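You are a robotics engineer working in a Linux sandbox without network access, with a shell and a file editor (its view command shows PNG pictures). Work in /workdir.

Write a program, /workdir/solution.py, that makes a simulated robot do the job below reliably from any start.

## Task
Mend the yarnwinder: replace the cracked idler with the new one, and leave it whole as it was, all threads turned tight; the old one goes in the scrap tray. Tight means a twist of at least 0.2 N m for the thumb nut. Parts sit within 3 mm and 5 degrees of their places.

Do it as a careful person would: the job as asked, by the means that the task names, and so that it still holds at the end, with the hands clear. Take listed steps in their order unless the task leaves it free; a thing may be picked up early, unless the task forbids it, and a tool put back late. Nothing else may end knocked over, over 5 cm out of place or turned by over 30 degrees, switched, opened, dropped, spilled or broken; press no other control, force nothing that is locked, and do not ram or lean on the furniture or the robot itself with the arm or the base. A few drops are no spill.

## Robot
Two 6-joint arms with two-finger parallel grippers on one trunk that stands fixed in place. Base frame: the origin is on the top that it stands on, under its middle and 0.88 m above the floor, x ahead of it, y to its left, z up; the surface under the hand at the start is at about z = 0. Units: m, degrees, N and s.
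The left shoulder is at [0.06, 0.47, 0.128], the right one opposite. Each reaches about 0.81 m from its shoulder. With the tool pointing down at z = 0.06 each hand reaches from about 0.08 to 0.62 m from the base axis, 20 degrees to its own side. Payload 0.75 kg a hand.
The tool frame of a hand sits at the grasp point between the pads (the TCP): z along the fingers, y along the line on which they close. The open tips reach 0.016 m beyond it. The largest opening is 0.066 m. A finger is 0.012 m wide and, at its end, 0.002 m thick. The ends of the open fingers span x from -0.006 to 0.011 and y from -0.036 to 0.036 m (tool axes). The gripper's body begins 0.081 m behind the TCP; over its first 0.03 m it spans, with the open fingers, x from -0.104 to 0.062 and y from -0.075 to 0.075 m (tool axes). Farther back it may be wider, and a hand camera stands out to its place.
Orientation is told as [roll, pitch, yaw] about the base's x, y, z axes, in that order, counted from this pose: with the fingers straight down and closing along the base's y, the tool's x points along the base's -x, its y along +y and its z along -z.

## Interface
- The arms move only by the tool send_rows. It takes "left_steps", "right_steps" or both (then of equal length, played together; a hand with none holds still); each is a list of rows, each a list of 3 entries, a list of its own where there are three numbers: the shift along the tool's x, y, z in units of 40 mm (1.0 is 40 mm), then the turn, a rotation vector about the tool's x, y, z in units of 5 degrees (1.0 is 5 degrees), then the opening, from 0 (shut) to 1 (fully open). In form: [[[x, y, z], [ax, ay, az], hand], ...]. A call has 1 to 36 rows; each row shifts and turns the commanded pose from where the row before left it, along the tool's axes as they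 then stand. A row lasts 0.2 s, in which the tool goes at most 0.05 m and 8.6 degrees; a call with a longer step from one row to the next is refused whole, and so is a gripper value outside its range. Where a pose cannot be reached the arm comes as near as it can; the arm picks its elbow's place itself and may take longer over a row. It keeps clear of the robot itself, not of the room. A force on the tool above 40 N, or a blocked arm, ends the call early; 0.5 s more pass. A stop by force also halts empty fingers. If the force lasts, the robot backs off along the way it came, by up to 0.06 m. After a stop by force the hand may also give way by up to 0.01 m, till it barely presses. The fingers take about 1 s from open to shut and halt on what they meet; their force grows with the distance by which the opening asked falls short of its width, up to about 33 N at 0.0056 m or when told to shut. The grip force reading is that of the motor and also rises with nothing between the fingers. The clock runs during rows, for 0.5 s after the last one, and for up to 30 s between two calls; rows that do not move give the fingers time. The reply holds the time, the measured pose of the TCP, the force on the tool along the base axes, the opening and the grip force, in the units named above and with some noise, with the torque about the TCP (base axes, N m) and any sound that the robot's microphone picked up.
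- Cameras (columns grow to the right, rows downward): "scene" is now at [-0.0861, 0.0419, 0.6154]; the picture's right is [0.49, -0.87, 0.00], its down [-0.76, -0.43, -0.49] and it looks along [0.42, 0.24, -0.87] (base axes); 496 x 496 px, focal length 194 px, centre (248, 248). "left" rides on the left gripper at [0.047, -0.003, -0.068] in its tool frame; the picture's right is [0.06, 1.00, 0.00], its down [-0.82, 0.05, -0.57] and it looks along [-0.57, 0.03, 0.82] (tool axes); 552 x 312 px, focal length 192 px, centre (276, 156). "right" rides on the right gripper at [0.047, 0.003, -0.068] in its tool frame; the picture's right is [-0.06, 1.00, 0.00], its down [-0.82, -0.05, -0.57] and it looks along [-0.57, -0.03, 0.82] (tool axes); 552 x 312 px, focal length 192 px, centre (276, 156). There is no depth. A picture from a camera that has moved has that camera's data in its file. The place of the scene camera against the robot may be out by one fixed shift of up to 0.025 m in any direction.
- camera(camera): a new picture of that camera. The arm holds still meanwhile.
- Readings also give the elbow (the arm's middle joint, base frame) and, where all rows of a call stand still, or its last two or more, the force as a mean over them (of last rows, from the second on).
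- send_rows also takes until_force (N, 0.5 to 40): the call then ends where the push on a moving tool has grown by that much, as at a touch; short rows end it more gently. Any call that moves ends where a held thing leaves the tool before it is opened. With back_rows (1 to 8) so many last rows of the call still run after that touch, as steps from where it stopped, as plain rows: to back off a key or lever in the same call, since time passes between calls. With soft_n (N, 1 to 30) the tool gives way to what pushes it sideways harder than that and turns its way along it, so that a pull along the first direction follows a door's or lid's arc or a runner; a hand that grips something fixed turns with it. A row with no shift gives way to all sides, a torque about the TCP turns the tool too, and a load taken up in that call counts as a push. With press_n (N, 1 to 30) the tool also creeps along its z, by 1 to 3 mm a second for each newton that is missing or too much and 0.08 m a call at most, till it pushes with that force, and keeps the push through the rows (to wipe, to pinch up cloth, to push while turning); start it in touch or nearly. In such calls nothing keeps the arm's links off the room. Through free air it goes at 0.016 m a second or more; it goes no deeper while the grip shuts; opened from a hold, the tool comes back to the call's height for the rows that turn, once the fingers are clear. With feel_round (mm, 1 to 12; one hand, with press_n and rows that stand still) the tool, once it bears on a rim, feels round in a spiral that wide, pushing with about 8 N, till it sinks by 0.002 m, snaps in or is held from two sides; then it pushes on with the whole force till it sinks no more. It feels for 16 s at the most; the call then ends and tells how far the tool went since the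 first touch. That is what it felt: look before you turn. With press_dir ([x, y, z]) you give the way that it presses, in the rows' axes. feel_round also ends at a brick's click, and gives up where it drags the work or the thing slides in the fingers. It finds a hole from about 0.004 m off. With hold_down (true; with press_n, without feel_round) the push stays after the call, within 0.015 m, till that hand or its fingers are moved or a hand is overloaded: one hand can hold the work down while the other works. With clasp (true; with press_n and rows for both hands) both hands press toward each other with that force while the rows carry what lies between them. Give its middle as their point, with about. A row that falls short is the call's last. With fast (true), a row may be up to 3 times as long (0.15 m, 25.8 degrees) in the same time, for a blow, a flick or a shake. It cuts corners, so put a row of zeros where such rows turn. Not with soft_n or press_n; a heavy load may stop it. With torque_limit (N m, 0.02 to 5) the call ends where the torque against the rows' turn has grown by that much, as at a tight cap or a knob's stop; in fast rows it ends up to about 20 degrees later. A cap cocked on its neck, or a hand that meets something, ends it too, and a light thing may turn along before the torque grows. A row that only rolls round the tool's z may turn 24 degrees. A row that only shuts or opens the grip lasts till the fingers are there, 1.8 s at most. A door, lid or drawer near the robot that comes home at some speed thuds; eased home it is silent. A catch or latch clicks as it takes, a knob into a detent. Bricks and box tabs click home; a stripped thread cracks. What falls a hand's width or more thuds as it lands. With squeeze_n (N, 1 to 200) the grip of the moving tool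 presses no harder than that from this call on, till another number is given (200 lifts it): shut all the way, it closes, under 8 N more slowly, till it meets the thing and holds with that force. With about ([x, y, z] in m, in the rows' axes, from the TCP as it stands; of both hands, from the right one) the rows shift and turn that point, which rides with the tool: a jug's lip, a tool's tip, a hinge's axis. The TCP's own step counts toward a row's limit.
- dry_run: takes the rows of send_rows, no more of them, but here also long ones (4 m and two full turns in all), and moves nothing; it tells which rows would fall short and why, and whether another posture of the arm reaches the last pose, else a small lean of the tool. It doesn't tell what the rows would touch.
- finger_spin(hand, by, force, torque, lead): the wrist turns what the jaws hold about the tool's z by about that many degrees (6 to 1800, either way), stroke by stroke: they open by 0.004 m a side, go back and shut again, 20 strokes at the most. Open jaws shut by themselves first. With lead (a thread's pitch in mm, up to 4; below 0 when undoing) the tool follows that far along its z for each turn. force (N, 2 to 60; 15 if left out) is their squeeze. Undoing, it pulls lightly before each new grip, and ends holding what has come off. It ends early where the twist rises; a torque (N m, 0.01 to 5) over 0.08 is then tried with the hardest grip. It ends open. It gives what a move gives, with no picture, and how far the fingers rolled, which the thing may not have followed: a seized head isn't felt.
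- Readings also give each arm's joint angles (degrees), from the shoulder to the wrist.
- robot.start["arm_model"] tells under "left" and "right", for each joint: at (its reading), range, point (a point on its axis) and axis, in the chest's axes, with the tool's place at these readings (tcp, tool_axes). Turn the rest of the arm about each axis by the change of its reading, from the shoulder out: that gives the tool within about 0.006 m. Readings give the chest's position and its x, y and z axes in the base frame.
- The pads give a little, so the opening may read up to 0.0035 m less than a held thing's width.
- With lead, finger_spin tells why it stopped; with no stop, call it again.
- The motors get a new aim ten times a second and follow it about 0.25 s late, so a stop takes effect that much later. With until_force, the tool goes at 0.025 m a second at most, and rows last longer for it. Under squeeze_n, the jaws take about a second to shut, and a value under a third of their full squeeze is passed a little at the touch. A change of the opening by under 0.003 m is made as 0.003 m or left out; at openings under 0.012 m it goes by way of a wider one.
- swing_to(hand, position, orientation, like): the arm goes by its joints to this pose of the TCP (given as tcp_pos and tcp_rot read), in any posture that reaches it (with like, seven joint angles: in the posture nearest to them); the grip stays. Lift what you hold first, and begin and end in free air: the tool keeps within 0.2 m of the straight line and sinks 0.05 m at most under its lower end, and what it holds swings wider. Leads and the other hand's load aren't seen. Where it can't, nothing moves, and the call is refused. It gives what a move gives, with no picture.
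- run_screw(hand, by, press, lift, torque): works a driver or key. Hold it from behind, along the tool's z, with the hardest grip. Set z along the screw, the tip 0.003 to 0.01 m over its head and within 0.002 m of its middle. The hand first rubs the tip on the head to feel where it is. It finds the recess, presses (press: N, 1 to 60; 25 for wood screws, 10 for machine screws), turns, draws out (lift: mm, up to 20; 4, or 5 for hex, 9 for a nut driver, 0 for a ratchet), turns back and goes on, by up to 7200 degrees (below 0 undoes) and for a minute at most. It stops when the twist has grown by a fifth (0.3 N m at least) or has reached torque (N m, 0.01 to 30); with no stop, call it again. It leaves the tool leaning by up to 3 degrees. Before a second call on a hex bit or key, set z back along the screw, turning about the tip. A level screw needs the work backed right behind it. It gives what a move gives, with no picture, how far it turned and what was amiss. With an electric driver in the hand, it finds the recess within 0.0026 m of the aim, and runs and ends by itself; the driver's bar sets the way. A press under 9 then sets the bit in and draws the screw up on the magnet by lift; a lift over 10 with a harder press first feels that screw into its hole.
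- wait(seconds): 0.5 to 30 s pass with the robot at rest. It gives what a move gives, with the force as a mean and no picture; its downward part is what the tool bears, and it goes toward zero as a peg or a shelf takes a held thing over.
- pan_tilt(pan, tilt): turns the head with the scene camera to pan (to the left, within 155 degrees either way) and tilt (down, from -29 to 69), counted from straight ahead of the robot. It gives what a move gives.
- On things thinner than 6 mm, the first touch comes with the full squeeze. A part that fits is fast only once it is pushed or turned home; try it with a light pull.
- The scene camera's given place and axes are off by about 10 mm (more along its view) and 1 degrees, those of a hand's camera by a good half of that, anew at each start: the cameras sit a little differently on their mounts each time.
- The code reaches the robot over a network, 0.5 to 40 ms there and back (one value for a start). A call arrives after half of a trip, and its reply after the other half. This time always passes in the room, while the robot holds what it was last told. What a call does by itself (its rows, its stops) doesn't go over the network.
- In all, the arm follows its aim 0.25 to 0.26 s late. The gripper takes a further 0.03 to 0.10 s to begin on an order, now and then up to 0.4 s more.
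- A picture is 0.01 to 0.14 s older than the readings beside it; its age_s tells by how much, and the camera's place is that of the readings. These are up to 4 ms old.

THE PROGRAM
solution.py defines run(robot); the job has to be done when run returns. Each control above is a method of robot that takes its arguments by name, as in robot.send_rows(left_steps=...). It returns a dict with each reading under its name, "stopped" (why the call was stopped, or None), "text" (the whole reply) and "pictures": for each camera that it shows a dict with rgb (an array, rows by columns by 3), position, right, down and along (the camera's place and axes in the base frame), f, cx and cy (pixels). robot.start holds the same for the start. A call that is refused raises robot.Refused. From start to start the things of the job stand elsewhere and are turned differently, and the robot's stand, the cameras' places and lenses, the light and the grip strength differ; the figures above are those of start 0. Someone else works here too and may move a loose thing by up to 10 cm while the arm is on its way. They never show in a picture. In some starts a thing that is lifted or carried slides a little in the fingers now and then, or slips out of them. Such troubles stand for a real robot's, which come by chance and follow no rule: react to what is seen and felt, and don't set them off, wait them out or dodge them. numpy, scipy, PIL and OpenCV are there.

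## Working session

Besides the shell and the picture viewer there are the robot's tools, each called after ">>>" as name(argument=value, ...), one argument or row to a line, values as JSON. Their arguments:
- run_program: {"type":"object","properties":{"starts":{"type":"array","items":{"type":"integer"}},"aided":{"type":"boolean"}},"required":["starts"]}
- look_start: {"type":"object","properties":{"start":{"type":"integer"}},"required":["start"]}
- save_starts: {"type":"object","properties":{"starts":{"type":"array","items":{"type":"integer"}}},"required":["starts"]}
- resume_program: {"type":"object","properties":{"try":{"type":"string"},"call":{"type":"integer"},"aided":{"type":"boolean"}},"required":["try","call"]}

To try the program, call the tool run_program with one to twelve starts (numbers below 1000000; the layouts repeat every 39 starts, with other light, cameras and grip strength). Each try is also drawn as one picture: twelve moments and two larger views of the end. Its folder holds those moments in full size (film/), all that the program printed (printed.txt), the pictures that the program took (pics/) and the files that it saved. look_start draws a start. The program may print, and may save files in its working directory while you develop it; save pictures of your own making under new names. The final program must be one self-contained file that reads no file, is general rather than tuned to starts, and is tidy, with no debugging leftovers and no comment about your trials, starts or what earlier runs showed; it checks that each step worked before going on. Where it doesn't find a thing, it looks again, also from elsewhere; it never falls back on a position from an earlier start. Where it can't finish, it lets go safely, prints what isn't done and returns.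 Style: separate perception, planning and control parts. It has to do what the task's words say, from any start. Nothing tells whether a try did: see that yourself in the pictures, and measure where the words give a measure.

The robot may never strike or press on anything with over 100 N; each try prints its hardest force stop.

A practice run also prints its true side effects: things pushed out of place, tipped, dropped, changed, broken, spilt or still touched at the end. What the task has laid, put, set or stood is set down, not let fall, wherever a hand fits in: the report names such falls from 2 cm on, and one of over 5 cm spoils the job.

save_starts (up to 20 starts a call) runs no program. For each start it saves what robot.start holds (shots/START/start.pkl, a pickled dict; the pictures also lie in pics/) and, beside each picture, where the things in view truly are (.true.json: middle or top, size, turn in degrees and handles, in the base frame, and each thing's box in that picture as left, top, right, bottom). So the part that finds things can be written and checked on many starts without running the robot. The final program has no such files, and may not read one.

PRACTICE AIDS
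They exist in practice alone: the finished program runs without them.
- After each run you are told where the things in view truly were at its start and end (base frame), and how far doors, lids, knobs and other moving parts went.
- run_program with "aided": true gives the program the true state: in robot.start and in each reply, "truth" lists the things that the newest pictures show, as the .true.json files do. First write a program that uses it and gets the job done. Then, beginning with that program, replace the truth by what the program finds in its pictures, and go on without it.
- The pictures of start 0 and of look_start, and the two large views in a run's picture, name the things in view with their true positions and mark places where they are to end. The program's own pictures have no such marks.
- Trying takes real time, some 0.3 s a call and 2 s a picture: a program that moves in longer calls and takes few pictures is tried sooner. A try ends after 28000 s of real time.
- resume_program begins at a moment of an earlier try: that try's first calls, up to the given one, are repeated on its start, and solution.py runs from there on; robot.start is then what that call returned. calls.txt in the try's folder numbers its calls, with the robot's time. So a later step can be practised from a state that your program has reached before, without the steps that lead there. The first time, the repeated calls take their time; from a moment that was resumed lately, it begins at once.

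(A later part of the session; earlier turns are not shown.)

>>> run_program(
  starts=[512,513,514,515,516,517,518,519,520,521,522,523],
)

```text
start 512: the program ran to its end; ended at 856 s after 513 calls; force stops 0; side effects: none; picture: runs/055_start512/film.png
truly, at the start (base frame, m): yarnwinder base middle [0.139, 0.136, 0.059], turned -83.0 degrees; new idler middle [0.219, 0.31, 0.008], turned -72.0 degrees; wheel cover middle [0.137, 0.151, 0.051], turned -83.0 degrees; thumb nut middle [0.138, 0.146, 0.062], turned -83.0 degrees; winder crank middle [0.129, 0.224, 0.087], turned -83.0 degrees; winding cone middle [0.143, 0.1, 0.099], turned -83.0 degrees; scrap tray top [0.332, 0.344, 0.004], turned -99.0 degrees; stapler arm middle [0.25, 0.499, 0.041], turned to -0.0 degrees (shut 0.0, open 9.0); scrap tray middle [0.332, 0.344, 0.014], turned -99.0 degrees; bag sealer plug middle [0.393, -0.57, 0.085], turned -90.0 degrees; stapler middle [0.25, 0.5, 0.016], turned -90.0 degrees; kitchen scale tare button middle [0.214, -0.425, 0.019], slid to -0.0 (shut 0.0, open 0.002); kitchen scale middle [0.3, -0.37, 0.009], turned -90.0 degrees; paste pot middle [0.51, 0.4, 0.015], turned -90.0 degrees; mount board card middle [0.45, 0.52, 0.002], turned -90.0 degrees; yarnwinder leaflet middle [0.53, 0.145, 0.133], turned -90.0 degrees
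truly, at the end (base frame, m): yarnwinder base middle [0.14, 0.136, 0.059], turned -84.0 degrees; wheel cover middle [0.138, 0.153, 0.05], turned -84.0 degrees; thumb nut middle [0.138, 0.147, 0.062], turned -140.0 degrees; winder crank middle [0.129, 0.225, 0.087], turned -83.0 degrees; winding cone middle [0.144, 0.1, 0.099], turned -81.0 degrees; cracked idler middle [0.334, 0.341, 0.012], turned 6.0 degrees; scrap tray top [0.333, 0.343, 0.004], turned -99.0 degrees; bag sealer plug middle [0.393, -0.57, 0.085], turned -90.0 degrees; scrap tray middle [0.333, 0.343, 0.014], turned -99.0 degrees; kitchen scale tare button middle [0.214, -0.425, 0.019], slid to -0.0 (shut 0.0, open 0.002); stapler arm middle [0.25, 0.499, 0.041], turned to -0.0 degrees (shut 0.0, open 9.0); kitchen scale middle [0.3, -0.37, 0.009], turned -90.0 degrees; stapler middle [0.25, 0.5, 0.016], turned -90.0 degrees; bag sealer cord middle [0.256, -0.704, 0.007]; weaving frame base middle [0.546, -0.435, 0.053], turned -88.0 degrees; yarnwinder leaflet middle [0.53, 0.145, 0.133], turned -90.0 degrees
truly, parts that move: stapler arm turns from 0 (shut) to 9 (open) degrees: -0 at the start, -0 to -0 on the way, -0 at the end; kitchen scale tare button slides from 0 (shut) to 2 (open) mm: -0 at the start, -0 to -0 on the way, -0 at the end
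The nut is tight at a reading of 0.49 N m.
The yarnwinder is mended.

start 513: the program ran to its end; ended at 891 s after 531 calls; force stops 0; side effects: none; picture: runs/055_start513/film.png
truly, at the start (base frame, m): yarnwinder base middle [0.218, 0.072, 0.059], turned -44.0 degrees; new idler middle [0.237, 0.339, 0.008], turned -78.0 degrees; wheel cover middle [0.206, 0.084, 0.051], turned -44.0 degrees; thumb nut middle [0.211, 0.08, 0.062], turned -44.0 degrees; winder crank middle [0.154, 0.134, 0.087], turned -44.0 degrees; winding cone middle [0.244, 0.048, 0.099], turned -44.0 degrees; cracked idler middle [0.211, 0.08, 0.035], turned -44.0 degrees; scrap tray top [0.353, 0.35, 0.004], turned -87.0 degrees; bag sealer plug middle [0.393, -0.57, 0.085], turned -90.0 degrees; kitchen scale tare button middle [0.214, -0.425, 0.019], slid to -0.0 (shut 0.0, open 0.002); kitchen scale middle [0.3, -0.37, 0.009], turned -90.0 degrees; scrap tray middle [0.353, 0.35, 0.014], turned -87.0 degrees; stapler arm middle [0.25, 0.499, 0.041], turned to -0.0 degrees (shut 0.0, open 9.0); stapler middle [0.25, 0.5, 0.016], turned -90.0 degrees; yarnwinder leaflet middle [0.53, 0.145, 0.133], turned -90.0 degrees; bag sealer cord middle [0.256, -0.704, 0.007]
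truly, at the end (base frame, m): yarnwinder base middle [0.218, 0.073, 0.059], turned -44.0 degrees; wheel cover middle [0.206, 0.084, 0.05], turned -44.0 degrees; thumb nut middle [0.211, 0.08, 0.062], turned 45.0 degrees; winder crank middle [0.154, 0.135, 0.087], turned -44.0 degrees; winding cone middle [0.244, 0.048, 0.099], turned -40.0 degrees; cracked idler middle [0.351, 0.351, 0.012], turned 1.0 degrees; scrap tray top [0.355, 0.35, 0.004], turned -87.0 degrees; bag sealer plug middle [0.393, -0.57, 0.085], turned -90.0 degrees; kitchen scale tare button middle [0.214, -0.425, 0.019], slid to -0.0 (shut 0.0, open 0.002); kitchen scale middle [0.3, -0.37, 0.009], turned -90.0 degrees; scrap tray middle [0.355, 0.35, 0.014], turned -87.0 degrees; carded fat quarter middle [0.25, -0.14, 0.008], turned 0.0 degrees; bag sealer cord middle [0.256, -0.704, 0.007]; stapler arm middle [0.25, 0.499, 0.041], turned to -0.0 degrees (shut 0.0, open 9.0); stapler middle [0.25, 0.5, 0.016], turned -90.0 degrees; weaving frame base middle [0.558, -0.411, 0.053], turned -93.0 degrees
truly, parts that move: kitchen scale tare button slides from 0 (shut) to 2 (open) mm: -0 at the start, -0 to -0 on the way, -0 at the end; stapler arm turns from 0 (shut) to 9 (open) degrees: -0 at the start, -0 to -0 on the way, -0 at the end
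The nut is tight at a reading of 0.47 N m.
The yarnwinder is mended.

start 514: the program ran to its end; ended at 952 s after 575 calls; force stops 0; side effects: none; picture: runs/055_start514/film.png
truly, at the start (base frame, m): yarnwinder base middle [0.303, 0.101, 0.059], turned -95.0 degrees; new idler middle [0.208, 0.311, 0.008], turned -105.0 degrees; wheel cover middle [0.304, 0.117, 0.051], turned -95.0 degrees; thumb nut middle [0.304, 0.112, 0.062], turned -95.0 degrees; winder crank middle [0.311, 0.189, 0.087], turned -95.0 degrees; winding cone middle [0.3, 0.065, 0.099], turned -95.0 degrees; scrap tray top [0.339, 0.328, 0.004], turned -95.0 degrees; bag sealer plug middle [0.393, -0.57, 0.085], turned -90.0 degrees; kitchen scale middle [0.3, -0.37, 0.009], turned -90.0 degrees; scrap tray middle [0.339, 0.328, 0.014], turned -95.0 degrees; stapler arm middle [0.25, 0.499, 0.041], turned to -0.0 degrees (shut 0.0, open 9.0); yarnwinder leaflet middle [0.53, 0.145, 0.133], turned -90.0 degrees; stapler middle [0.25, 0.5, 0.016], turned -90.0 degrees; bag sealer cord middle [0.256, -0.704, 0.007]; paste pot middle [0.51, 0.4, 0.015], turned -90.0 degrees; weaving frame base middle [0.562, -0.437, 0.053], turned -83.0 degrees
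truly, at the end (base frame, m): yarnwinder base middle [0.304, 0.098, 0.059], turned -94.0 degrees; drive wheel middle [0.309, 0.164, 0.043], turned -94.0 degrees; new idler middle [0.305, 0.109, 0.035], turned -59.0 degrees; wheel cover middle [0.306, 0.115, 0.05], turned -94.0 degrees; thumb nut middle [0.305, 0.109, 0.062], turned -123.0 degrees; winder crank middle [0.311, 0.188, 0.087], turned -94.0 degrees; winding cone middle [0.301, 0.062, 0.099], turned -89.0 degrees; cracked idler middle [0.341, 0.327, 0.012], turned -5.0 degrees; scrap tray top [0.341, 0.328, 0.004], turned -96.0 degrees; scrap tray middle [0.341, 0.328, 0.014], turned -96.0 degrees; yarnwinder leaflet middle [0.53, 0.145, 0.133], turned -90.0 degrees; bag sealer plug middle [0.393, -0.57, 0.085], turned -90.0 degrees; kitchen scale middle [0.3, -0.37, 0.009], turned -90.0 degrees; stapler arm middle [0.25, 0.499, 0.041], turned to -0.0 degrees (shut 0.0, open 9.0); paste pot middle [0.51, 0.4, 0.015], turned -90.0 degrees; stapler middle [0.25, 0.5, 0.016], turned -90.0 degrees
truly, parts that move: stapler arm turns from 0 (shut) to 9 (open) degrees: -0 at the start, -0 to -0 on the way, -0 at the end
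Beginning anew, because the nut did not come away.
The nut is tight at a reading of 0.46 N m.
The yarnwinder is mended.

start 515: the program ran to its end; ended at 937 s after 539 calls; force stops 0; side effects: none; picture: runs/055_start515/film.png
truly, at the start (base frame, m): yarnwinder base middle [0.236, 0.108, 0.059], turned -67.0 degrees; new idler middle [0.218, 0.314, 0.008], turned -79.0 degrees; wheel cover middle [0.23, 0.123, 0.051], turned -67.0 degrees; thumb nut middle [0.232, 0.118, 0.062], turned -67.0 degrees; winder crank middle [0.201, 0.19, 0.087], turned -67.0 degrees; winding cone middle [0.251, 0.075, 0.099], turned -67.0 degrees; scrap tray top [0.341, 0.352, 0.004], turned 66.0 degrees; bag sealer plug middle [0.393, -0.57, 0.085], turned -90.0 degrees; kitchen scale tare button middle [0.214, -0.425, 0.019], slid to -0.0 (shut 0.0, open 0.002); kitchen scale middle [0.3, -0.37, 0.009], turned -90.0 degrees; stapler arm middle [0.25, 0.499, 0.041], turned to -0.0 degrees (shut 0.0, open 9.0); scrap tray middle [0.341, 0.352, 0.014], turned 66.0 degrees; stapler middle [0.25, 0.5, 0.016], turned -90.0 degrees; bag sealer cord middle [0.256, -0.704, 0.007]; weaving frame base middle [0.56, -0.437, 0.053], turned -91.0 degrees; yarnwinder leaflet middle [0.53, 0.145, 0.133], turned -90.0 degrees
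truly, at the end (base frame, m): yarnwinder base middle [0.236, 0.109, 0.059], turned -67.0 degrees; wheel cover middle [0.23, 0.124, 0.05], turned -67.0 degrees; thumb nut middle [0.232, 0.118, 0.062], turned 123.0 degrees; winder crank middle [0.201, 0.191, 0.087], turned -67.0 degrees; winding cone middle [0.251, 0.075, 0.099], turned -68.0 degrees; cracked idler middle [0.341, 0.351, 0.012], turned -24.0 degrees; scrap tray top [0.342, 0.352, 0.004], turned 66.0 degrees; bag sealer plug middle [0.393, -0.57, 0.085], turned -90.0 degrees; scrap tray middle [0.342, 0.352, 0.014], turned 66.0 degrees; kitchen scale tare button middle [0.214, -0.425, 0.019], slid to -0.0 (shut 0.0, open 0.002); kitchen scale middle [0.3, -0.37, 0.009], turned -90.0 degrees; stapler arm middle [0.25, 0.499, 0.041], turned to -0.0 degrees (shut 0.0, open 9.0); stapler middle [0.25, 0.5, 0.016], turned -90.0 degrees; yarnwinder leaflet middle [0.53, 0.145, 0.133], turned -90.0 degrees; bag sealer cord middle [0.256, -0.704, 0.007]; weaving frame base middle [0.56, -0.437, 0.053], turned -91.0 degrees
truly, parts that move: kitchen scale tare button slides from 0 (shut) to 2 (open) mm: -0 at the start, -0 to -0 on the way, -0 at the end; stapler arm turns from 0 (shut) to 9 (open) degrees: -0 at the start, -0 to -0 on the way, -0 at the end
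The nut is tight at a reading of 0.49 N m.
The yarnwinder is mended.

start 516: the program ran to its end; ended at 826 s after 495 calls; force stops 0; side effects: none; picture: runs/055_start516/film.png
truly, at the start (base frame, m): yarnwinder base middle [0.168, 0.069, 0.059], turned -108.0 degrees; new idler middle [0.233, 0.33, 0.008], turned -101.0 degrees; wheel cover middle [0.173, 0.084, 0.051], turned -108.0 degrees; thumb nut middle [0.172, 0.079, 0.062], turned -108.0 degrees; winder crank middle [0.196, 0.153, 0.087], turned -108.0 degrees; winding cone middle [0.157, 0.035, 0.099], turned -108.0 degrees; scrap tray top [0.35, 0.268, 0.004], turned -129.0 degrees; bag sealer plug middle [0.393, -0.57, 0.085], turned -90.0 degrees; kitchen scale tare button middle [0.214, -0.425, 0.019], slid to -0.0 (shut 0.0, open 0.002); kitchen scale middle [0.3, -0.37, 0.009], turned -90.0 degrees; stapler arm middle [0.25, 0.499, 0.041], turned to -0.0 degrees (shut 0.0, open 9.0); stapler middle [0.25, 0.5, 0.016], turned -90.0 degrees; scrap tray middle [0.35, 0.268, 0.014], turned -129.0 degrees; bag sealer cord middle [0.256, -0.704, 0.007]; weaving frame base middle [0.554, -0.449, 0.053], turned -85.0 degrees; paste pot middle [0.51, 0.4, 0.015], turned -90.0 degrees
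truly, at the end (base frame, m): yarnwinder base middle [0.168, 0.069, 0.059], turned -108.0 degrees; wheel cover middle [0.174, 0.085, 0.05], turned -108.0 degrees; thumb nut middle [0.172, 0.079, 0.062], turned 101.0 degrees; winder crank middle [0.196, 0.154, 0.087], turned -108.0 degrees; winding cone middle [0.157, 0.035, 0.099], turned -109.0 degrees; cracked idler middle [0.351, 0.268, 0.012], turned -39.0 degrees; scrap tray middle [0.352, 0.267, 0.014], turned -129.0 degrees; bag sealer plug middle [0.393, -0.57, 0.085], turned -90.0 degrees; kitchen scale tare button middle [0.214, -0.425, 0.019], slid to -0.0 (shut 0.0, open 0.002); kitchen scale middle [0.3, -0.37, 0.009], turned -90.0 degrees; yarnwinder leaflet middle [0.53, 0.145, 0.133], turned -90.0 degrees; stapler arm middle [0.25, 0.499, 0.041], turned to -0.0 degrees (shut 0.0, open 9.0); stapler middle [0.25, 0.5, 0.016], turned -90.0 degrees; carded fat quarter middle [0.25, -0.14, 0.008], turned 0.0 degrees; bag sealer cord middle [0.256, -0.704, 0.007]; weaving frame base middle [0.554, -0.449, 0.053], turned -85.0 degrees
truly, parts that move: kitchen scale tare button slides from 0 (shut) to 2 (open) mm: -0 at the start, -0 to -0 on the way, -0 at the end; stapler arm turns from 0 (shut) to 9 (open) degrees: -0 at the start, -0 to -0 on the way, -0 at the end; bag sealer arm turns from 20 (shut) to 0 (open) degrees: 20 at the start, 20 to 20 on the way, 20 at the end
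The nut is tight at a reading of 0.49 N m.
The yarnwinder is mended.

start 517: the program ran to its end; ended at 822 s after 452 calls; force stops 0; side effects: none; picture: runs/055_start517/film.png
truly, at the start (base frame, m): yarnwinder base middle [0.225, 0.074, 0.059], turned -43.0 degrees; drive wheel middle [0.178, 0.119, 0.043], turned -43.0 degrees; new idler middle [0.203, 0.29, 0.008], turned -84.0 degrees; wheel cover middle [0.214, 0.085, 0.051], turned -43.0 degrees; thumb nut middle [0.218, 0.081, 0.062], turned -43.0 degrees; winder crank middle [0.161, 0.135, 0.087], turned -43.0 degrees; winding cone middle [0.252, 0.049, 0.099], turned -43.0 degrees; cracked idler middle [0.218, 0.081, 0.035], turned -43.0 degrees; scrap tray top [0.334, 0.334, 0.004], turned -112.0 degrees; bag sealer plug middle [0.393, -0.57, 0.085], turned -90.0 degrees; stapler arm middle [0.25, 0.499, 0.041], turned to -0.0 degrees (shut 0.0, open 9.0); scrap tray middle [0.334, 0.334, 0.014], turned -112.0 degrees; stapler middle [0.25, 0.5, 0.016], turned -90.0 degrees; kitchen scale tare button middle [0.214, -0.425, 0.019], slid to -0.0 (shut 0.0, open 0.002); kitchen scale middle [0.3, -0.37, 0.009], turned -90.0 degrees; paste pot middle [0.51, 0.4, 0.015], turned -90.0 degrees
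truly, at the end (base frame, m): yarnwinder base middle [0.225, 0.075, 0.059], turned -43.0 degrees; wheel cover middle [0.213, 0.087, 0.05], turned -43.0 degrees; thumb nut middle [0.217, 0.082, 0.062], turned 112.0 degrees; winder crank middle [0.16, 0.136, 0.087], turned -42.0 degrees; winding cone middle [0.251, 0.05, 0.099], turned -43.0 degrees; cracked idler middle [0.336, 0.333, 0.012], turned -21.0 degrees; scrap tray top [0.335, 0.333, 0.004], turned -112.0 degrees; bag sealer plug middle [0.393, -0.57, 0.085], turned -90.0 degrees; kitchen scale tare button middle [0.214, -0.425, 0.019], slid to -0.0 (shut 0.0, open 0.002); kitchen scale middle [0.3, -0.37, 0.009], turned -90.0 degrees; scrap tray middle [0.335, 0.333, 0.014], turned -112.0 degrees; carded fat quarter middle [0.25, -0.14, 0.008], turned 0.0 degrees; bag sealer cord middle [0.256, -0.704, 0.007]; weaving frame base middle [0.544, -0.442, 0.053], turned -88.0 degrees; stapler arm middle [0.25, 0.499, 0.041], turned to -0.0 degrees (shut 0.0, open 9.0); stapler middle [0.25, 0.5, 0.016], turned -90.0 degrees
truly, parts that move: stapler arm turns from 0 (shut) to 9 (open) degrees: -0 at the start, -0 to -0 on the way, -0 at the end; kitchen scale tare button slides from 0 (shut) to 2 (open) mm: -0 at the start, -0 to -0 on the way, -0 at the end
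The nut is tight at a reading of 0.54 N m.
The yarnwinder is mended.

start 518: the program ran to its end; ended at 838 s after 516 calls; force stops 0; side effects: none; picture: runs/055_start518/film.png
truly, at the start (base frame, m): yarnwinder base middle [0.283, 0.011, 0.059], turned -82.0 degrees; new idler middle [0.212, 0.275, 0.008], turned -75.0 degrees; wheel cover middle [0.281, 0.027, 0.051], turned -82.0 degrees; thumb nut middle [0.282, 0.022, 0.062], turned -82.0 degrees; winder crank middle [0.272, 0.099, 0.087], turned -82.0 degrees; winding cone middle [0.288, -0.025, 0.099], turned -82.0 degrees; scrap tray top [0.343, 0.209, 0.004], turned 80.0 degrees; scrap tray middle [0.343, 0.209, 0.014], turned 80.0 degrees; yarnwinder leaflet middle [0.53, 0.095, 0.133], turned -90.0 degrees; carded fat quarter middle [0.25, -0.19, 0.008], turned 0.0 degrees; rolled tape measure middle [0.39, -0.2, 0.009], turned 90.0 degrees; stapler arm middle [0.25, 0.449, 0.041], turned to -0.0 degrees (shut 0.0, open 9.0); paste pot middle [0.51, 0.35, 0.015], turned -90.0 degrees; stapler middle [0.25, 0.45, 0.016], turned -90.0 degrees; button blank middle [0.566, -0.153, 0.009], turned 90.0 degrees; button blank middle [0.566, -0.2, 0.009], turned 90.0 degrees
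truly, at the end (base frame, m): yarnwinder base middle [0.283, 0.011, 0.059], turned -83.0 degrees; wheel cover middle [0.281, 0.028, 0.05], turned -82.0 degrees; thumb nut middle [0.282, 0.022, 0.062], turned 119.0 degrees; winder crank middle [0.271, 0.1, 0.087], turned -82.0 degrees; winding cone middle [0.288, -0.025, 0.099], turned -84.0 degrees; cracked idler middle [0.344, 0.208, 0.012], turned -10.0 degrees; scrap tray top [0.345, 0.208, 0.004], turned 80.0 degrees; scrap tray middle [0.345, 0.208, 0.014], turned 80.0 degrees; yarnwinder leaflet middle [0.53, 0.095, 0.133], turned -90.0 degrees; kitchen scale middle [0.3, -0.42, 0.009], turned -90.0 degrees; kitchen scale tare button middle [0.214, -0.475, 0.019], slid to -0.0 (shut 0.0, open 0.002); bag sealer plug middle [0.393, -0.62, 0.085], turned -90.0 degrees; stapler arm middle [0.25, 0.449, 0.041], turned to -0.0 degrees (shut 0.0, open 9.0); stapler middle [0.25, 0.45, 0.016], turned -90.0 degrees; carded fat quarter middle [0.25, -0.19, 0.008], turned 0.0 degrees; paste pot middle [0.51, 0.35, 0.015], turned -90.0 degrees
truly, parts that move: stapler arm turns from 0 (shut) to 9 (open) degrees: -0 at the start, -0 to -0 on the way, -0 at the end; kitchen scale tare button slides from 0 (shut) to 2 (open) mm: -0 at the start, -0 to -0 on the way, -0 at the end
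The nut is tight at a reading of 0.55 N m.
The yarnwinder is mended.

start 519: the program ran to its end; ended at 914 s after 498 calls; force stops 0; side effects: none; picture: runs/055_start519/film.png
truly, at the start (base frame, m): yarnwinder base middle [0.171, 0.091, 0.059], turned -111.0 degrees; new idler middle [0.243, 0.298, 0.008], turned -80.0 degrees; wheel cover middle [0.177, 0.106, 0.051], turned -111.0 degrees; thumb nut middle [0.174, 0.101, 0.062], turned -111.0 degrees; winder crank middle [0.203, 0.173, 0.087], turned -111.0 degrees; winding cone middle [0.158, 0.057, 0.099], turned -111.0 degrees; scrap tray top [0.351, 0.269, 0.004], turned -166.0 degrees; bag sealer plug middle [0.393, -0.57, 0.085], turned -90.0 degrees; kitchen scale tare button middle [0.214, -0.425, 0.019], slid to -0.0 (shut 0.0, open 0.002); kitchen scale middle [0.3, -0.37, 0.009], turned -90.0 degrees; scrap tray middle [0.351, 0.269, 0.014], turned -166.0 degrees; stapler arm middle [0.25, 0.499, 0.041], turned to -0.0 degrees (shut 0.0, open 9.0); stapler middle [0.25, 0.5, 0.016], turned -90.0 degrees; yarnwinder leaflet middle [0.53, 0.145, 0.133], turned -90.0 degrees; weaving frame base middle [0.539, -0.429, 0.053], turned -88.0 degrees; bag sealer cord middle [0.256, -0.704, 0.007]
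truly, at the end (base frame, m): yarnwinder base middle [0.172, 0.09, 0.059], turned -111.0 degrees; wheel cover middle [0.177, 0.106, 0.05], turned -111.0 degrees; thumb nut middle [0.175, 0.1, 0.062], turned 179.0 degrees; winder crank middle [0.204, 0.174, 0.087], turned -112.0 degrees; winding cone middle [0.158, 0.057, 0.099], turned -114.0 degrees; cracked idler middle [0.351, 0.266, 0.012], turned 134.0 degrees; scrap tray top [0.354, 0.266, 0.004], turned -166.0 degrees; scrap tray middle [0.354, 0.266, 0.014], turned -166.0 degrees; bag sealer plug middle [0.393, -0.57, 0.085], turned -90.0 degrees; kitchen scale tare button middle [0.214, -0.425, 0.019], slid to -0.0 (shut 0.0, open 0.002); kitchen scale middle [0.3, -0.37, 0.009], turned -90.0 degrees; yarnwinder leaflet middle [0.531, 0.145, 0.133], turned -90.0 degrees; stapler arm middle [0.25, 0.499, 0.041], turned to -0.0 degrees (shut 0.0, open 9.0); stapler middle [0.25, 0.5, 0.016], turned -90.0 degrees; weaving frame base middle [0.539, -0.429, 0.053], turned -88.0 degrees; bag sealer cord middle [0.256, -0.704, 0.007]
truly, parts that move: kitchen scale tare button slides from 0 (shut) to 2 (open) mm: -0 at the start, -0 to -0 on the way, -0 at the end; stapler arm turns from 0 (shut) to 9 (open) degrees: -0 at the start, -0 to -0 on the way, -0 at the end; mailing carton left flap turns from 0 (shut) to 170 (open) degrees: 110 at the start, 110 to 110 on the way, 110 at the end
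The nut is tight at a reading of 0.50 N m.
The yarnwinder is mended.

start 520: the program ran to its end; ended at 883 s after 521 calls; force stops 2, the hardest at 43 N; side effects: none; picture: runs/055_start520/film.png
truly, at the start (base frame, m): yarnwinder base middle [0.177, 0.067, 0.059], turned -104.0 degrees; new idler middle [0.22, 0.29, 0.008], turned -81.0 degrees; wheel cover middle [0.181, 0.083, 0.051], turned -104.0 degrees; thumb nut middle [0.18, 0.077, 0.062], turned -104.0 degrees; winder crank middle [0.199, 0.153, 0.087], turned -104.0 degrees; winding cone middle [0.169, 0.032, 0.099], turned -104.0 degrees; scrap tray top [0.351, 0.316, 0.004], turned -17.0 degrees; bag sealer plug middle [0.393, -0.62, 0.085], turned -90.0 degrees; kitchen scale middle [0.3, -0.42, 0.009], turned -90.0 degrees; kitchen scale tare button middle [0.214, -0.475, 0.019], slid to -0.0 (shut 0.0, open 0.002); stapler arm middle [0.25, 0.449, 0.041], turned to -0.0 degrees (shut 0.0, open 9.0); stapler middle [0.25, 0.45, 0.016], turned -90.0 degrees; scrap tray middle [0.351, 0.316, 0.014], turned -17.0 degrees; weaving frame base middle [0.556, -0.466, 0.053], turned -88.0 degrees; mount board card middle [0.45, 0.47, 0.002], turned -90.0 degrees; rolled tape measure middle [0.39, -0.2, 0.009], turned 90.0 degrees
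truly, at the end (base frame, m): yarnwinder base middle [0.178, 0.068, 0.059], turned -104.0 degrees; wheel cover middle [0.181, 0.084, 0.05], turned -104.0 degrees; thumb nut middle [0.18, 0.078, 0.062], turned 130.0 degrees; winder crank middle [0.199, 0.154, 0.087], turned -103.0 degrees; winding cone middle [0.168, 0.032, 0.099], turned -104.0 degrees; scrap tray middle [0.351, 0.316, 0.014], turned -17.0 degrees; bag sealer plug middle [0.393, -0.62, 0.085], turned -90.0 degrees; kitchen scale middle [0.3, -0.42, 0.009], turned -90.0 degrees; kitchen scale tare button middle [0.214, -0.475, 0.019], slid to -0.0 (shut 0.0, open 0.002); stapler arm middle [0.25, 0.449, 0.041], turned to -0.0 degrees (shut 0.0, open 9.0); stapler middle [0.25, 0.45, 0.016], turned -90.0 degrees; yarnwinder leaflet middle [0.53, 0.095, 0.133], turned -90.0 degrees; weaving frame base middle [0.556, -0.466, 0.053], turned -88.0 degrees; rolled tape measure middle [0.39, -0.2, 0.009], turned 90.0 degrees; carded fat quarter middle [0.25, -0.19, 0.008], turned 0.0 degrees; bag sealer cord middle [0.256, -0.754, 0.007]
truly, parts that move: kitchen scale tare button slides from 0 (shut) to 2 (open) mm: -0 at the start, -0 to -0 on the way, -0 at the end; stapler arm turns from 0 (shut) to 9 (open) degrees: -0 at the start, -0 to -0 on the way, -0 at the end
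Beginning anew, because the arm was stopped: stopped in row 3 (left hand): the force on the tool passed its limit at 43 N (the readings are from after the stop); the commanded pose is now the measured one.
Beginning anew, because the arm was stopped: stopped in row 3 (left hand): the force on the tool passed its limit at 42 N (the readings are from after the stop); the commanded pose is now the measured one.
The nut is tight at a reading of 0.57 N m.
The yarnwinder is mended.

start 521: the program ran to its end; ended at 816 s after 480 calls; force stops 0; side effects: none; picture: runs/055_start521/film.png
truly, at the start (base frame, m): yarnwinder base middle [0.165, 0.1, 0.059], turned -60.0 degrees; new idler middle [0.223, 0.306, 0.008], turned -97.0 degrees; wheel cover middle [0.157, 0.114, 0.051], turned -60.0 degrees; thumb nut middle [0.16, 0.109, 0.062], turned -60.0 degrees; winder crank middle [0.122, 0.177, 0.087], turned -60.0 degrees; winding cone middle [0.183, 0.069, 0.099], turned -60.0 degrees; scrap tray top [0.36, 0.27, 0.004], turned -105.0 degrees; stapler arm middle [0.25, 0.499, 0.041], turned to -0.0 degrees (shut 0.0, open 9.0); bag sealer plug middle [0.393, -0.57, 0.085], turned -90.0 degrees; stapler middle [0.25, 0.5, 0.016], turned -90.0 degrees; scrap tray middle [0.36, 0.27, 0.014], turned -105.0 degrees; paste pot middle [0.51, 0.4, 0.015], turned -90.0 degrees; mount board card middle [0.45, 0.52, 0.002], turned -90.0 degrees; kitchen scale tare button middle [0.214, -0.425, 0.019], slid to -0.0 (shut 0.0, open 0.002); kitchen scale middle [0.3, -0.37, 0.009], turned -90.0 degrees; yarnwinder leaflet middle [0.53, 0.145, 0.133], turned -90.0 degrees
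truly, at the end (base frame, m): yarnwinder base middle [0.165, 0.101, 0.059], turned -60.0 degrees; wheel cover middle [0.158, 0.115, 0.05], turned -60.0 degrees; thumb nut middle [0.16, 0.11, 0.062], turned -172.0 degrees; winder crank middle [0.121, 0.178, 0.087], turned -59.0 degrees; winding cone middle [0.183, 0.069, 0.099], turned -61.0 degrees; cracked idler middle [0.362, 0.269, 0.012], turned -16.0 degrees; scrap tray top [0.362, 0.269, 0.004], turned -105.0 degrees; bag sealer plug middle [0.393, -0.57, 0.085], turned -90.0 degrees; kitchen scale tare button middle [0.214, -0.425, 0.019], slid to -0.0 (shut 0.0, open 0.002); kitchen scale middle [0.3, -0.37, 0.009], turned -90.0 degrees; scrap tray middle [0.362, 0.269, 0.014], turned -105.0 degrees; stapler arm middle [0.25, 0.499, 0.041], turned to -0.0 degrees (shut 0.0, open 9.0); stapler middle [0.25, 0.5, 0.016], turned -90.0 degrees; bag sealer cord middle [0.256, -0.704, 0.007]; weaving frame base middle [0.558, -0.462, 0.053], turned -97.0 degrees; carded fat quarter middle [0.25, -0.14, 0.008], turned 0.0 degrees
truly, parts that move: stapler arm turns from 0 (shut) to 9 (open) degrees: -0 at the start, -0 to -0 on the way, -0 at the end; kitchen scale tare button slides from 0 (shut) to 2 (open) mm: -0 at the start, -0 to -0 on the way, -0 at the end
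The nut is tight at a reading of 0.52 N m.
The yarnwinder is mended.

start 522: the program ran to its end; ended at 862 s after 520 calls; force stops 0; side effects: none; picture: runs/055_start522/film.png
truly, at the start (base frame, m): yarnwinder base middle [0.194, 0.077, 0.059], turned -98.0 degrees; new idler middle [0.205, 0.258, 0.008], turned -71.0 degrees; wheel cover middle [0.196, 0.092, 0.051], turned -98.0 degrees; thumb nut middle [0.195, 0.087, 0.062], turned -98.0 degrees; winder crank middle [0.206, 0.164, 0.087], turned -98.0 degrees; winding cone middle [0.189, 0.041, 0.099], turned -98.0 degrees; scrap tray top [0.32, 0.259, 0.004], turned -94.0 degrees; bag sealer plug middle [0.393, -0.62, 0.085], turned -90.0 degrees; stapler arm middle [0.25, 0.449, 0.041], turned to -0.0 degrees (shut 0.0, open 9.0); kitchen scale middle [0.3, -0.42, 0.009], turned -90.0 degrees; stapler middle [0.25, 0.45, 0.016], turned -90.0 degrees; scrap tray middle [0.32, 0.259, 0.014], turned -94.0 degrees; mount board card middle [0.45, 0.47, 0.002], turned -90.0 degrees; paste pot middle [0.51, 0.35, 0.015], turned -90.0 degrees; weaving frame base middle [0.552, -0.466, 0.053], turned -84.0 degrees; ink pad middle [0.3, 0.66, 0.008], turned -90.0 degrees
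truly, at the end (base frame, m): yarnwinder base middle [0.194, 0.077, 0.059], turned -98.0 degrees; wheel cover middle [0.196, 0.093, 0.05], turned -98.0 degrees; thumb nut middle [0.196, 0.087, 0.062], turned 129.0 degrees; winder crank middle [0.206, 0.165, 0.087], turned -97.0 degrees; winding cone middle [0.189, 0.041, 0.099], turned -97.0 degrees; cracked idler middle [0.321, 0.259, 0.012], turned -17.0 degrees; scrap tray top [0.322, 0.258, 0.004], turned -94.0 degrees; scrap tray middle [0.322, 0.258, 0.014], turned -94.0 degrees; bag sealer plug middle [0.393, -0.62, 0.085], turned -90.0 degrees; stapler arm middle [0.25, 0.449, 0.041], turned to -0.0 degrees (shut 0.0, open 9.0); kitchen scale middle [0.3, -0.42, 0.009], turned -90.0 degrees; stapler middle [0.25, 0.45, 0.016], turned -90.0 degrees; yarnwinder leaflet middle [0.53, 0.095, 0.133], turned -90.0 degrees; weaving frame base middle [0.552, -0.466, 0.053], turned -84.0 degrees; rolled tape measure middle [0.39, -0.2, 0.009], turned 90.0 degrees; carded fat quarter middle [0.25, -0.19, 0.008], turned 0.0 degrees
truly, parts that move: stapler arm turns from 0 (shut) to 9 (open) degrees: -0 at the start, -0 to -0 on the way, -0 at the end
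Beginning anew, because the base is not where it was.
Beginning anew, because the new idler is not where it was.
The nut is tight at a reading of 0.47 N m.
The yarnwinder is mended.

start 523: the program ran to its end; ended at 849 s after 511 calls; force stops 0; side effects: none; picture: runs/055_start523/film.png
truly, at the start (base frame, m): yarnwinder base middle [0.155, 0.13, 0.059], turned -83.0 degrees; new idler middle [0.212, 0.341, 0.008], turned -88.0 degrees; wheel cover middle [0.153, 0.146, 0.051], turned -83.0 degrees; thumb nut middle [0.154, 0.14, 0.062], turned -83.0 degrees; winder crank middle [0.145, 0.218, 0.087], turned -83.0 degrees; winding cone middle [0.16, 0.094, 0.099], turned -83.0 degrees; scrap tray top [0.355, 0.31, 0.004], turned -65.0 degrees; stapler arm middle [0.25, 0.499, 0.041], turned to -0.0 degrees (shut 0.0, open 9.0); bag sealer plug middle [0.393, -0.57, 0.085], turned -90.0 degrees; stapler middle [0.25, 0.5, 0.016], turned -90.0 degrees; scrap tray middle [0.355, 0.31, 0.014], turned -65.0 degrees; mount board card middle [0.45, 0.52, 0.002], turned -90.0 degrees; paste pot middle [0.51, 0.4, 0.015], turned -90.0 degrees; kitchen scale middle [0.3, -0.37, 0.009], turned -90.0 degrees; pattern weight middle [0.62, 0.47, 0.023], turned 90.0 degrees; yarnwinder leaflet middle [0.53, 0.145, 0.133], turned -90.0 degrees
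truly, at the end (base frame, m): yarnwinder base middle [0.155, 0.131, 0.059], turned -84.0 degrees; wheel cover middle [0.154, 0.147, 0.05], turned -84.0 degrees; thumb nut middle [0.154, 0.142, 0.062], turned 126.0 degrees; winder crank middle [0.146, 0.22, 0.087], turned -84.0 degrees; winding cone middle [0.159, 0.095, 0.099], turned -83.0 degrees; cracked idler middle [0.355, 0.308, 0.012], turned 26.0 degrees; scrap tray top [0.356, 0.309, 0.004], turned -65.0 degrees; bag sealer plug middle [0.393, -0.57, 0.085], turned -90.0 degrees; scrap tray middle [0.356, 0.309, 0.014], turned -65.0 degrees; stapler arm middle [0.25, 0.499, 0.041], turned to -0.0 degrees (shut 0.0, open 9.0); kitchen scale middle [0.3, -0.37, 0.009], turned -90.0 degrees; stapler middle [0.25, 0.5, 0.016], turned -90.0 degrees; bag sealer cord middle [0.256, -0.704, 0.007]; weaving frame base middle [0.553, -0.43, 0.053], turned -93.0 degrees; yarnwinder leaflet middle [0.53, 0.145, 0.133], turned -90.0 degrees; paste pot middle [0.51, 0.4, 0.015], turned -90.0 degrees
truly, parts that move: stapler arm turns from 0 (shut) to 9 (open) degrees: -0 at the start, -0 to -0 on the way, -0 at the end
Beginning anew, because the cover slipped out of the fingers.
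The nut is tight at a reading of 0.47 N m.
The yarnwinder is mended.
```

```bash
cd /workdir; cat t23.py t24.py; ls runs/055_start520 | head; ls runs/055_start520/pics | grep -c png; ls runs/055_start520/pics | grep png | tr '\n' ' ' | sed 's/_left.png//g'; grep -n -i "stop" runs/055_start520/calls.txt | head; cat runs/055_start520/printed.txt | cut -c1-100
```

```text
import sys,glob,json,cv2,numpy as np; sys.path.insert(0,'dev')
from drive import sheet
np.set_printoptions(precision=1,suppress=True)
# t23 RUN names... : saved pictures of a run without a log
ims=[]
for n in sys.argv[2:]:
    f=f'runs/{sys.argv[1]}/pics/{n}_left';im=np.ascontiguousarray(cv2.imread(f+'.png')[::-1,::-1]);d=json.load(open(f+'.json'))
    a=np.array(d['along']);print(n,np.array(d['position'])*1000,'yaw',round(np.degrees(np.arctan2(a[1],a[0]))))
    cv2.putText(im,n,(5,20),0,.6,(0,255,255),2);ims.append(im)
sheet(ims,2 if len(ims)<7 else 3)
import glob,json,sys,numpy as np
for f in sorted(glob.glob(f'/workdir/runs/{sys.argv[1]}/pics/*_left.json')):
    d=json.load(open(f));a=np.array(d['along']);k=int(f[-13:-10])
    if int(sys.argv[2])<=k<=int(sys.argv[3]): print(k,(np.array(d['position'])*1000).round().astype(int).tolist(),round(np.degrees(np.arctan2(a[1],a[0]))),end=' | ')
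print()
calls.txt
film
film.png
pics
printed.txt
solution.py
88
000 000_right.png 000_scene.png 005 007 010 012 015 017 021 023 027 031 036 044 047 054 062 069 073 076 080 102 120 137 155 171 200 205 208 215 218 221 224 230 234 236 244 247 250 257 263 266 273 276 279 282 288 292 294 296 309 313 316 322 329 334 340 342 358 362 363 366 369 373 379 381 383 385 395 396 410 427 442 458 472 484 527 535 540 543 547 554 557 559 565 568 569 Beginning anew, because the arm was stopped: stopped in row 3 (left hand): the force on the tool pas
Beginning anew, because the arm was stopped: stopped in row 3 (left hand): the force on the tool pas
The nut is tight at a reading of 0.57 N m.
The yarnwinder is mended.
```

```bash
cd /workdir && cat src/*.py | cmp - solution.py && echo same && wc -l solution.py && ls runs | tail -15 && cat runs/055_start520/printed.txt && python3 t23.py 055_start520 557 559 565
```

```text
same
1642 solution.py
052_start70
053_start70
054_start70
055_start512
055_start513
055_start514
055_start515
055_start516
055_start517
055_start518
055_start519
055_start520
055_start521
055_start522
055_start523
Beginning anew, because the arm was stopped: stopped in row 3 (left hand): the force on the tool passed its limit at 43 N (the readings are from after the stop); the commanded pose is now the measured one.
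Beginning anew, because the arm was stopped: stopped in row 3 (left hand): the force on the tool passed its limit at 42 N (the readings are from after the stop); the commanded pose is now the measured one.
The nut is tight at a reading of 0.57 N m.
The yarnwinder is mended.
557 [356.3 358.2 162.9] yaw -96
559 [355.5 359.5 126.9] yaw -97
565 [356.  361.5 119.5] yaw -96
```

View /workdir/v/a.png

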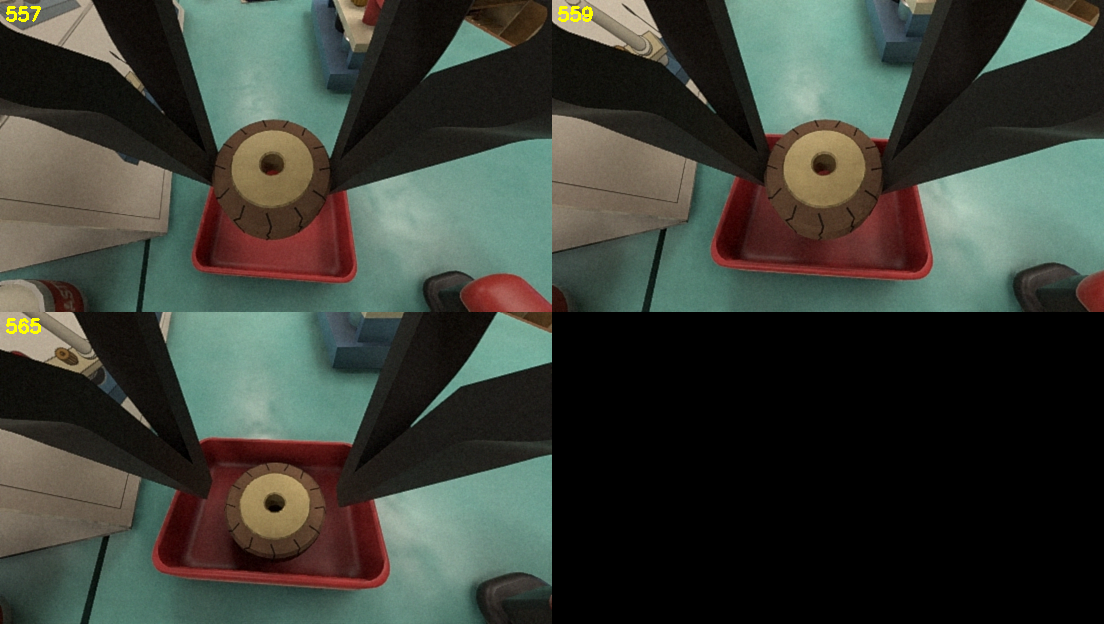

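```bash
cd /workdir && ls runs/055_start520 runs/055_start520/film && head -c 1500 runs/055_start520/calls.txt && wc -l runs/055_start520/calls.txt && python3 t24.py 055_start520 0 570 | head -220
```

```text
runs/055_start520:
calls.txt
film
film.png
pics
printed.txt
solution.py

runs/055_start520/film:
00_0s.png
01_41s.png
02_84s.png
03_114s.png
04_149s.png
05_214s.png
06_273s.png
07_379s.png
08_472s.png
09_591s.png
10_811s.png
11_883s.png
1 18.5 s swing_to
2 19.2 s send_rows
3 20.9 s send_rows
4 21.0 s camera
5 22.8 s send_rows
6 22.8 s camera
7 25.8 s send_rows
8 25.8 s camera
9 28.7 s send_rows
10 28.7 s camera
11 32.8 s send_rows
12 32.8 s camera
13 35.4 s send_rows
14 35.4 s camera
15 37.2 s send_rows
16 41.0 s send_rows
17 41.0 s camera
18 45.2 s send_rows
19 45.2 s camera
20 49.8 s send_rows
21 52.9 s send_rows
22 53.0 s camera
23 54.5 s send_rows
24 56.4 s send_rows
25 56.5 s camera
26 57.4 s send_rows
27 58.2 s send_rows
28 59.0 s send_rows
29 60.3 s send_rows
30 60.3 s camera
31 61.2 s send_rows
32 62.0 s send_rows
33 62.7 s send_rows
34 63.5 s send_rows
35 65.0 s send_rows
36 66.3 s send_rows
37 66.4 s camera
38 71.9 s send_rows
39 71.9 s camera
40 73.5 s send_rows
41 74.8 s send_rows
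42 76.3 s send_rows
43 77.6 s send_rows
44 79.5 s send_rows
45 79.5 s camera
46 81.1 s send_rows
47 82.4 s send_rows
48 83.8 s send_rows
49 85.2 s send_rows
50 91.8 s send_rows
51 91.8 s camera
52 93.3 s send_rows
53 94.9 s send_rows
54 95.6 s send_rows
55 100.3 s send_rows
56 101.7 s send_rows
57 101.7 s camera
58 104.7 s send_rows
59 108.0 s send_rows
60 108.1 s camera
61 110.0 s send_rows
62 111.8 s send_rows
63 111.8 s camera
64 112.8 s send_rows
65 114.1 s send_rows
66 114.1 s camera
67 115.2 s send_rows
68 115.9 s send_rows
69 116.7 s send_rows
70 117.4 s send_rows
71 118.1 s send_rows
72 118.8 s send_rows
73 121.6 s send_rows
74 124.5 s send_rows
75 127.9 s send_rows
76 130.8 s send_rows
77 133.9 s send_rows
78 1521 runs/055_start520/calls.txt
0 [232, 403, 447] 3 | 5 [198, 197, 338] -102 | 7 [197, 197, 338] -102 | 10 [198, 197, 339] -102 | 12 [164, 158, 278] -56 | 15 [220, 147, 282] -135 | 17 [206, 229, 290] -95 | 21 [299, 383, 335] -43 | 23 [139, 327, 339] -16 | 27 [186, 254, 186] 48 | 31 [187, 254, 112] 48 | 36 [188, 256, 87] 48 | 44 [190, 254, 102] 47 | 47 [55, 251, 112] 0 | 54 [54, 256, 111] 0 | 62 [96, 297, 109] -88 | 69 [96, 293, 114] -87 | 73 [180, 122, 238] -94 | 76 [181, 124, 166] -95 | 80 [182, 124, 141] -94 | 102 [182, 123, 141] -94 | 120 [181, 124, 145] -94 | 137 [182, 123, 147] -94 | 155 [181, 123, 149] -94 | 171 [181, 123, 150] -93 | 200 [181, 122, 153] -94 | 205 [183, 122, 164] -95 | 208 [297, 93, 109] -82 | 215 [299, 86, 112] -83 | 218 [185, 137, 228] -94 | 221 [182, 134, 152] -95 | 224 [185, 135, 128] -95 | 230 [185, 134, 141] -94 | 234 [305, 220, 183] 10 | 236 [305, 222, 180] 12 | 244 [284, 312, 153] 11 | 247 [182, 119, 210] -94 | 250 [181, 122, 135] -94 | 257 [182, 122, 110] -95 | 263 [181, 120, 123] -95 | 266 [361, 149, 108] -133 | 273 [360, 148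, 112] -132 | 276 [143, 258, 189] -175 | 279 [140, 256, 112] -176 | 282 [143, 256, 86] -177 | 288 [143, 254, 102] -175 | 292 [182, 118, 192] -94 | 294 [183, 118, 183] -94 | 296 [182, 118, 160] -95 | 309 [181, 119, 113] -94 | 313 [281, 314, 228] 11 | 316 [281, 314, 152] 11 | 322 [283, 313, 127] 11 | 329 [286, 312, 143] 10 | 334 [285, 110, 188] -94 | 340 [212, 122, 158] -129 | 342 [158, 127, 156] -61 | 358 [185, 136, 129] -95 | 362 [205, 230, 237] -94 | 363 [205, 230, 237] -94 | 366 [309, 88, 184] -96 | 369 [310, 87, 110] -96 | 373 [310, 87, 86] -96 | 379 [310, 86, 94] -96 | 381 [182, 123, 236] -95 | 383 [181, 124, 183] -95 | 385 [182, 123, 159] -95 | 395 [182, 123, 149] -95 | 396 [183, 123, 149] -95 | 410 [183, 123, 150] -95 | 427 [182, 123, 150] -95 | 442 [183, 123, 149] -95 | 458 [183, 123, 148] -95 | 472 [183, 124, 147] -95 | 484 [183, 124, 145] -95 | 527 [182, 124, 144] -95 | 535 [182, 124, 144] -94 | 540 [297, 151, 186] -44 | 543 [299, 149, 111] -44 | 547 [298, 149, 86] -44 | 554 [301, 146, 96] -44 | 557 [356, 358, 163] -96 | 559 [356, 360, 127] -97 | 565 [356, 362, 120] -96 | 568 [210, 230, 238] -94 | 569 [210, 230, 238] -94 | 
```

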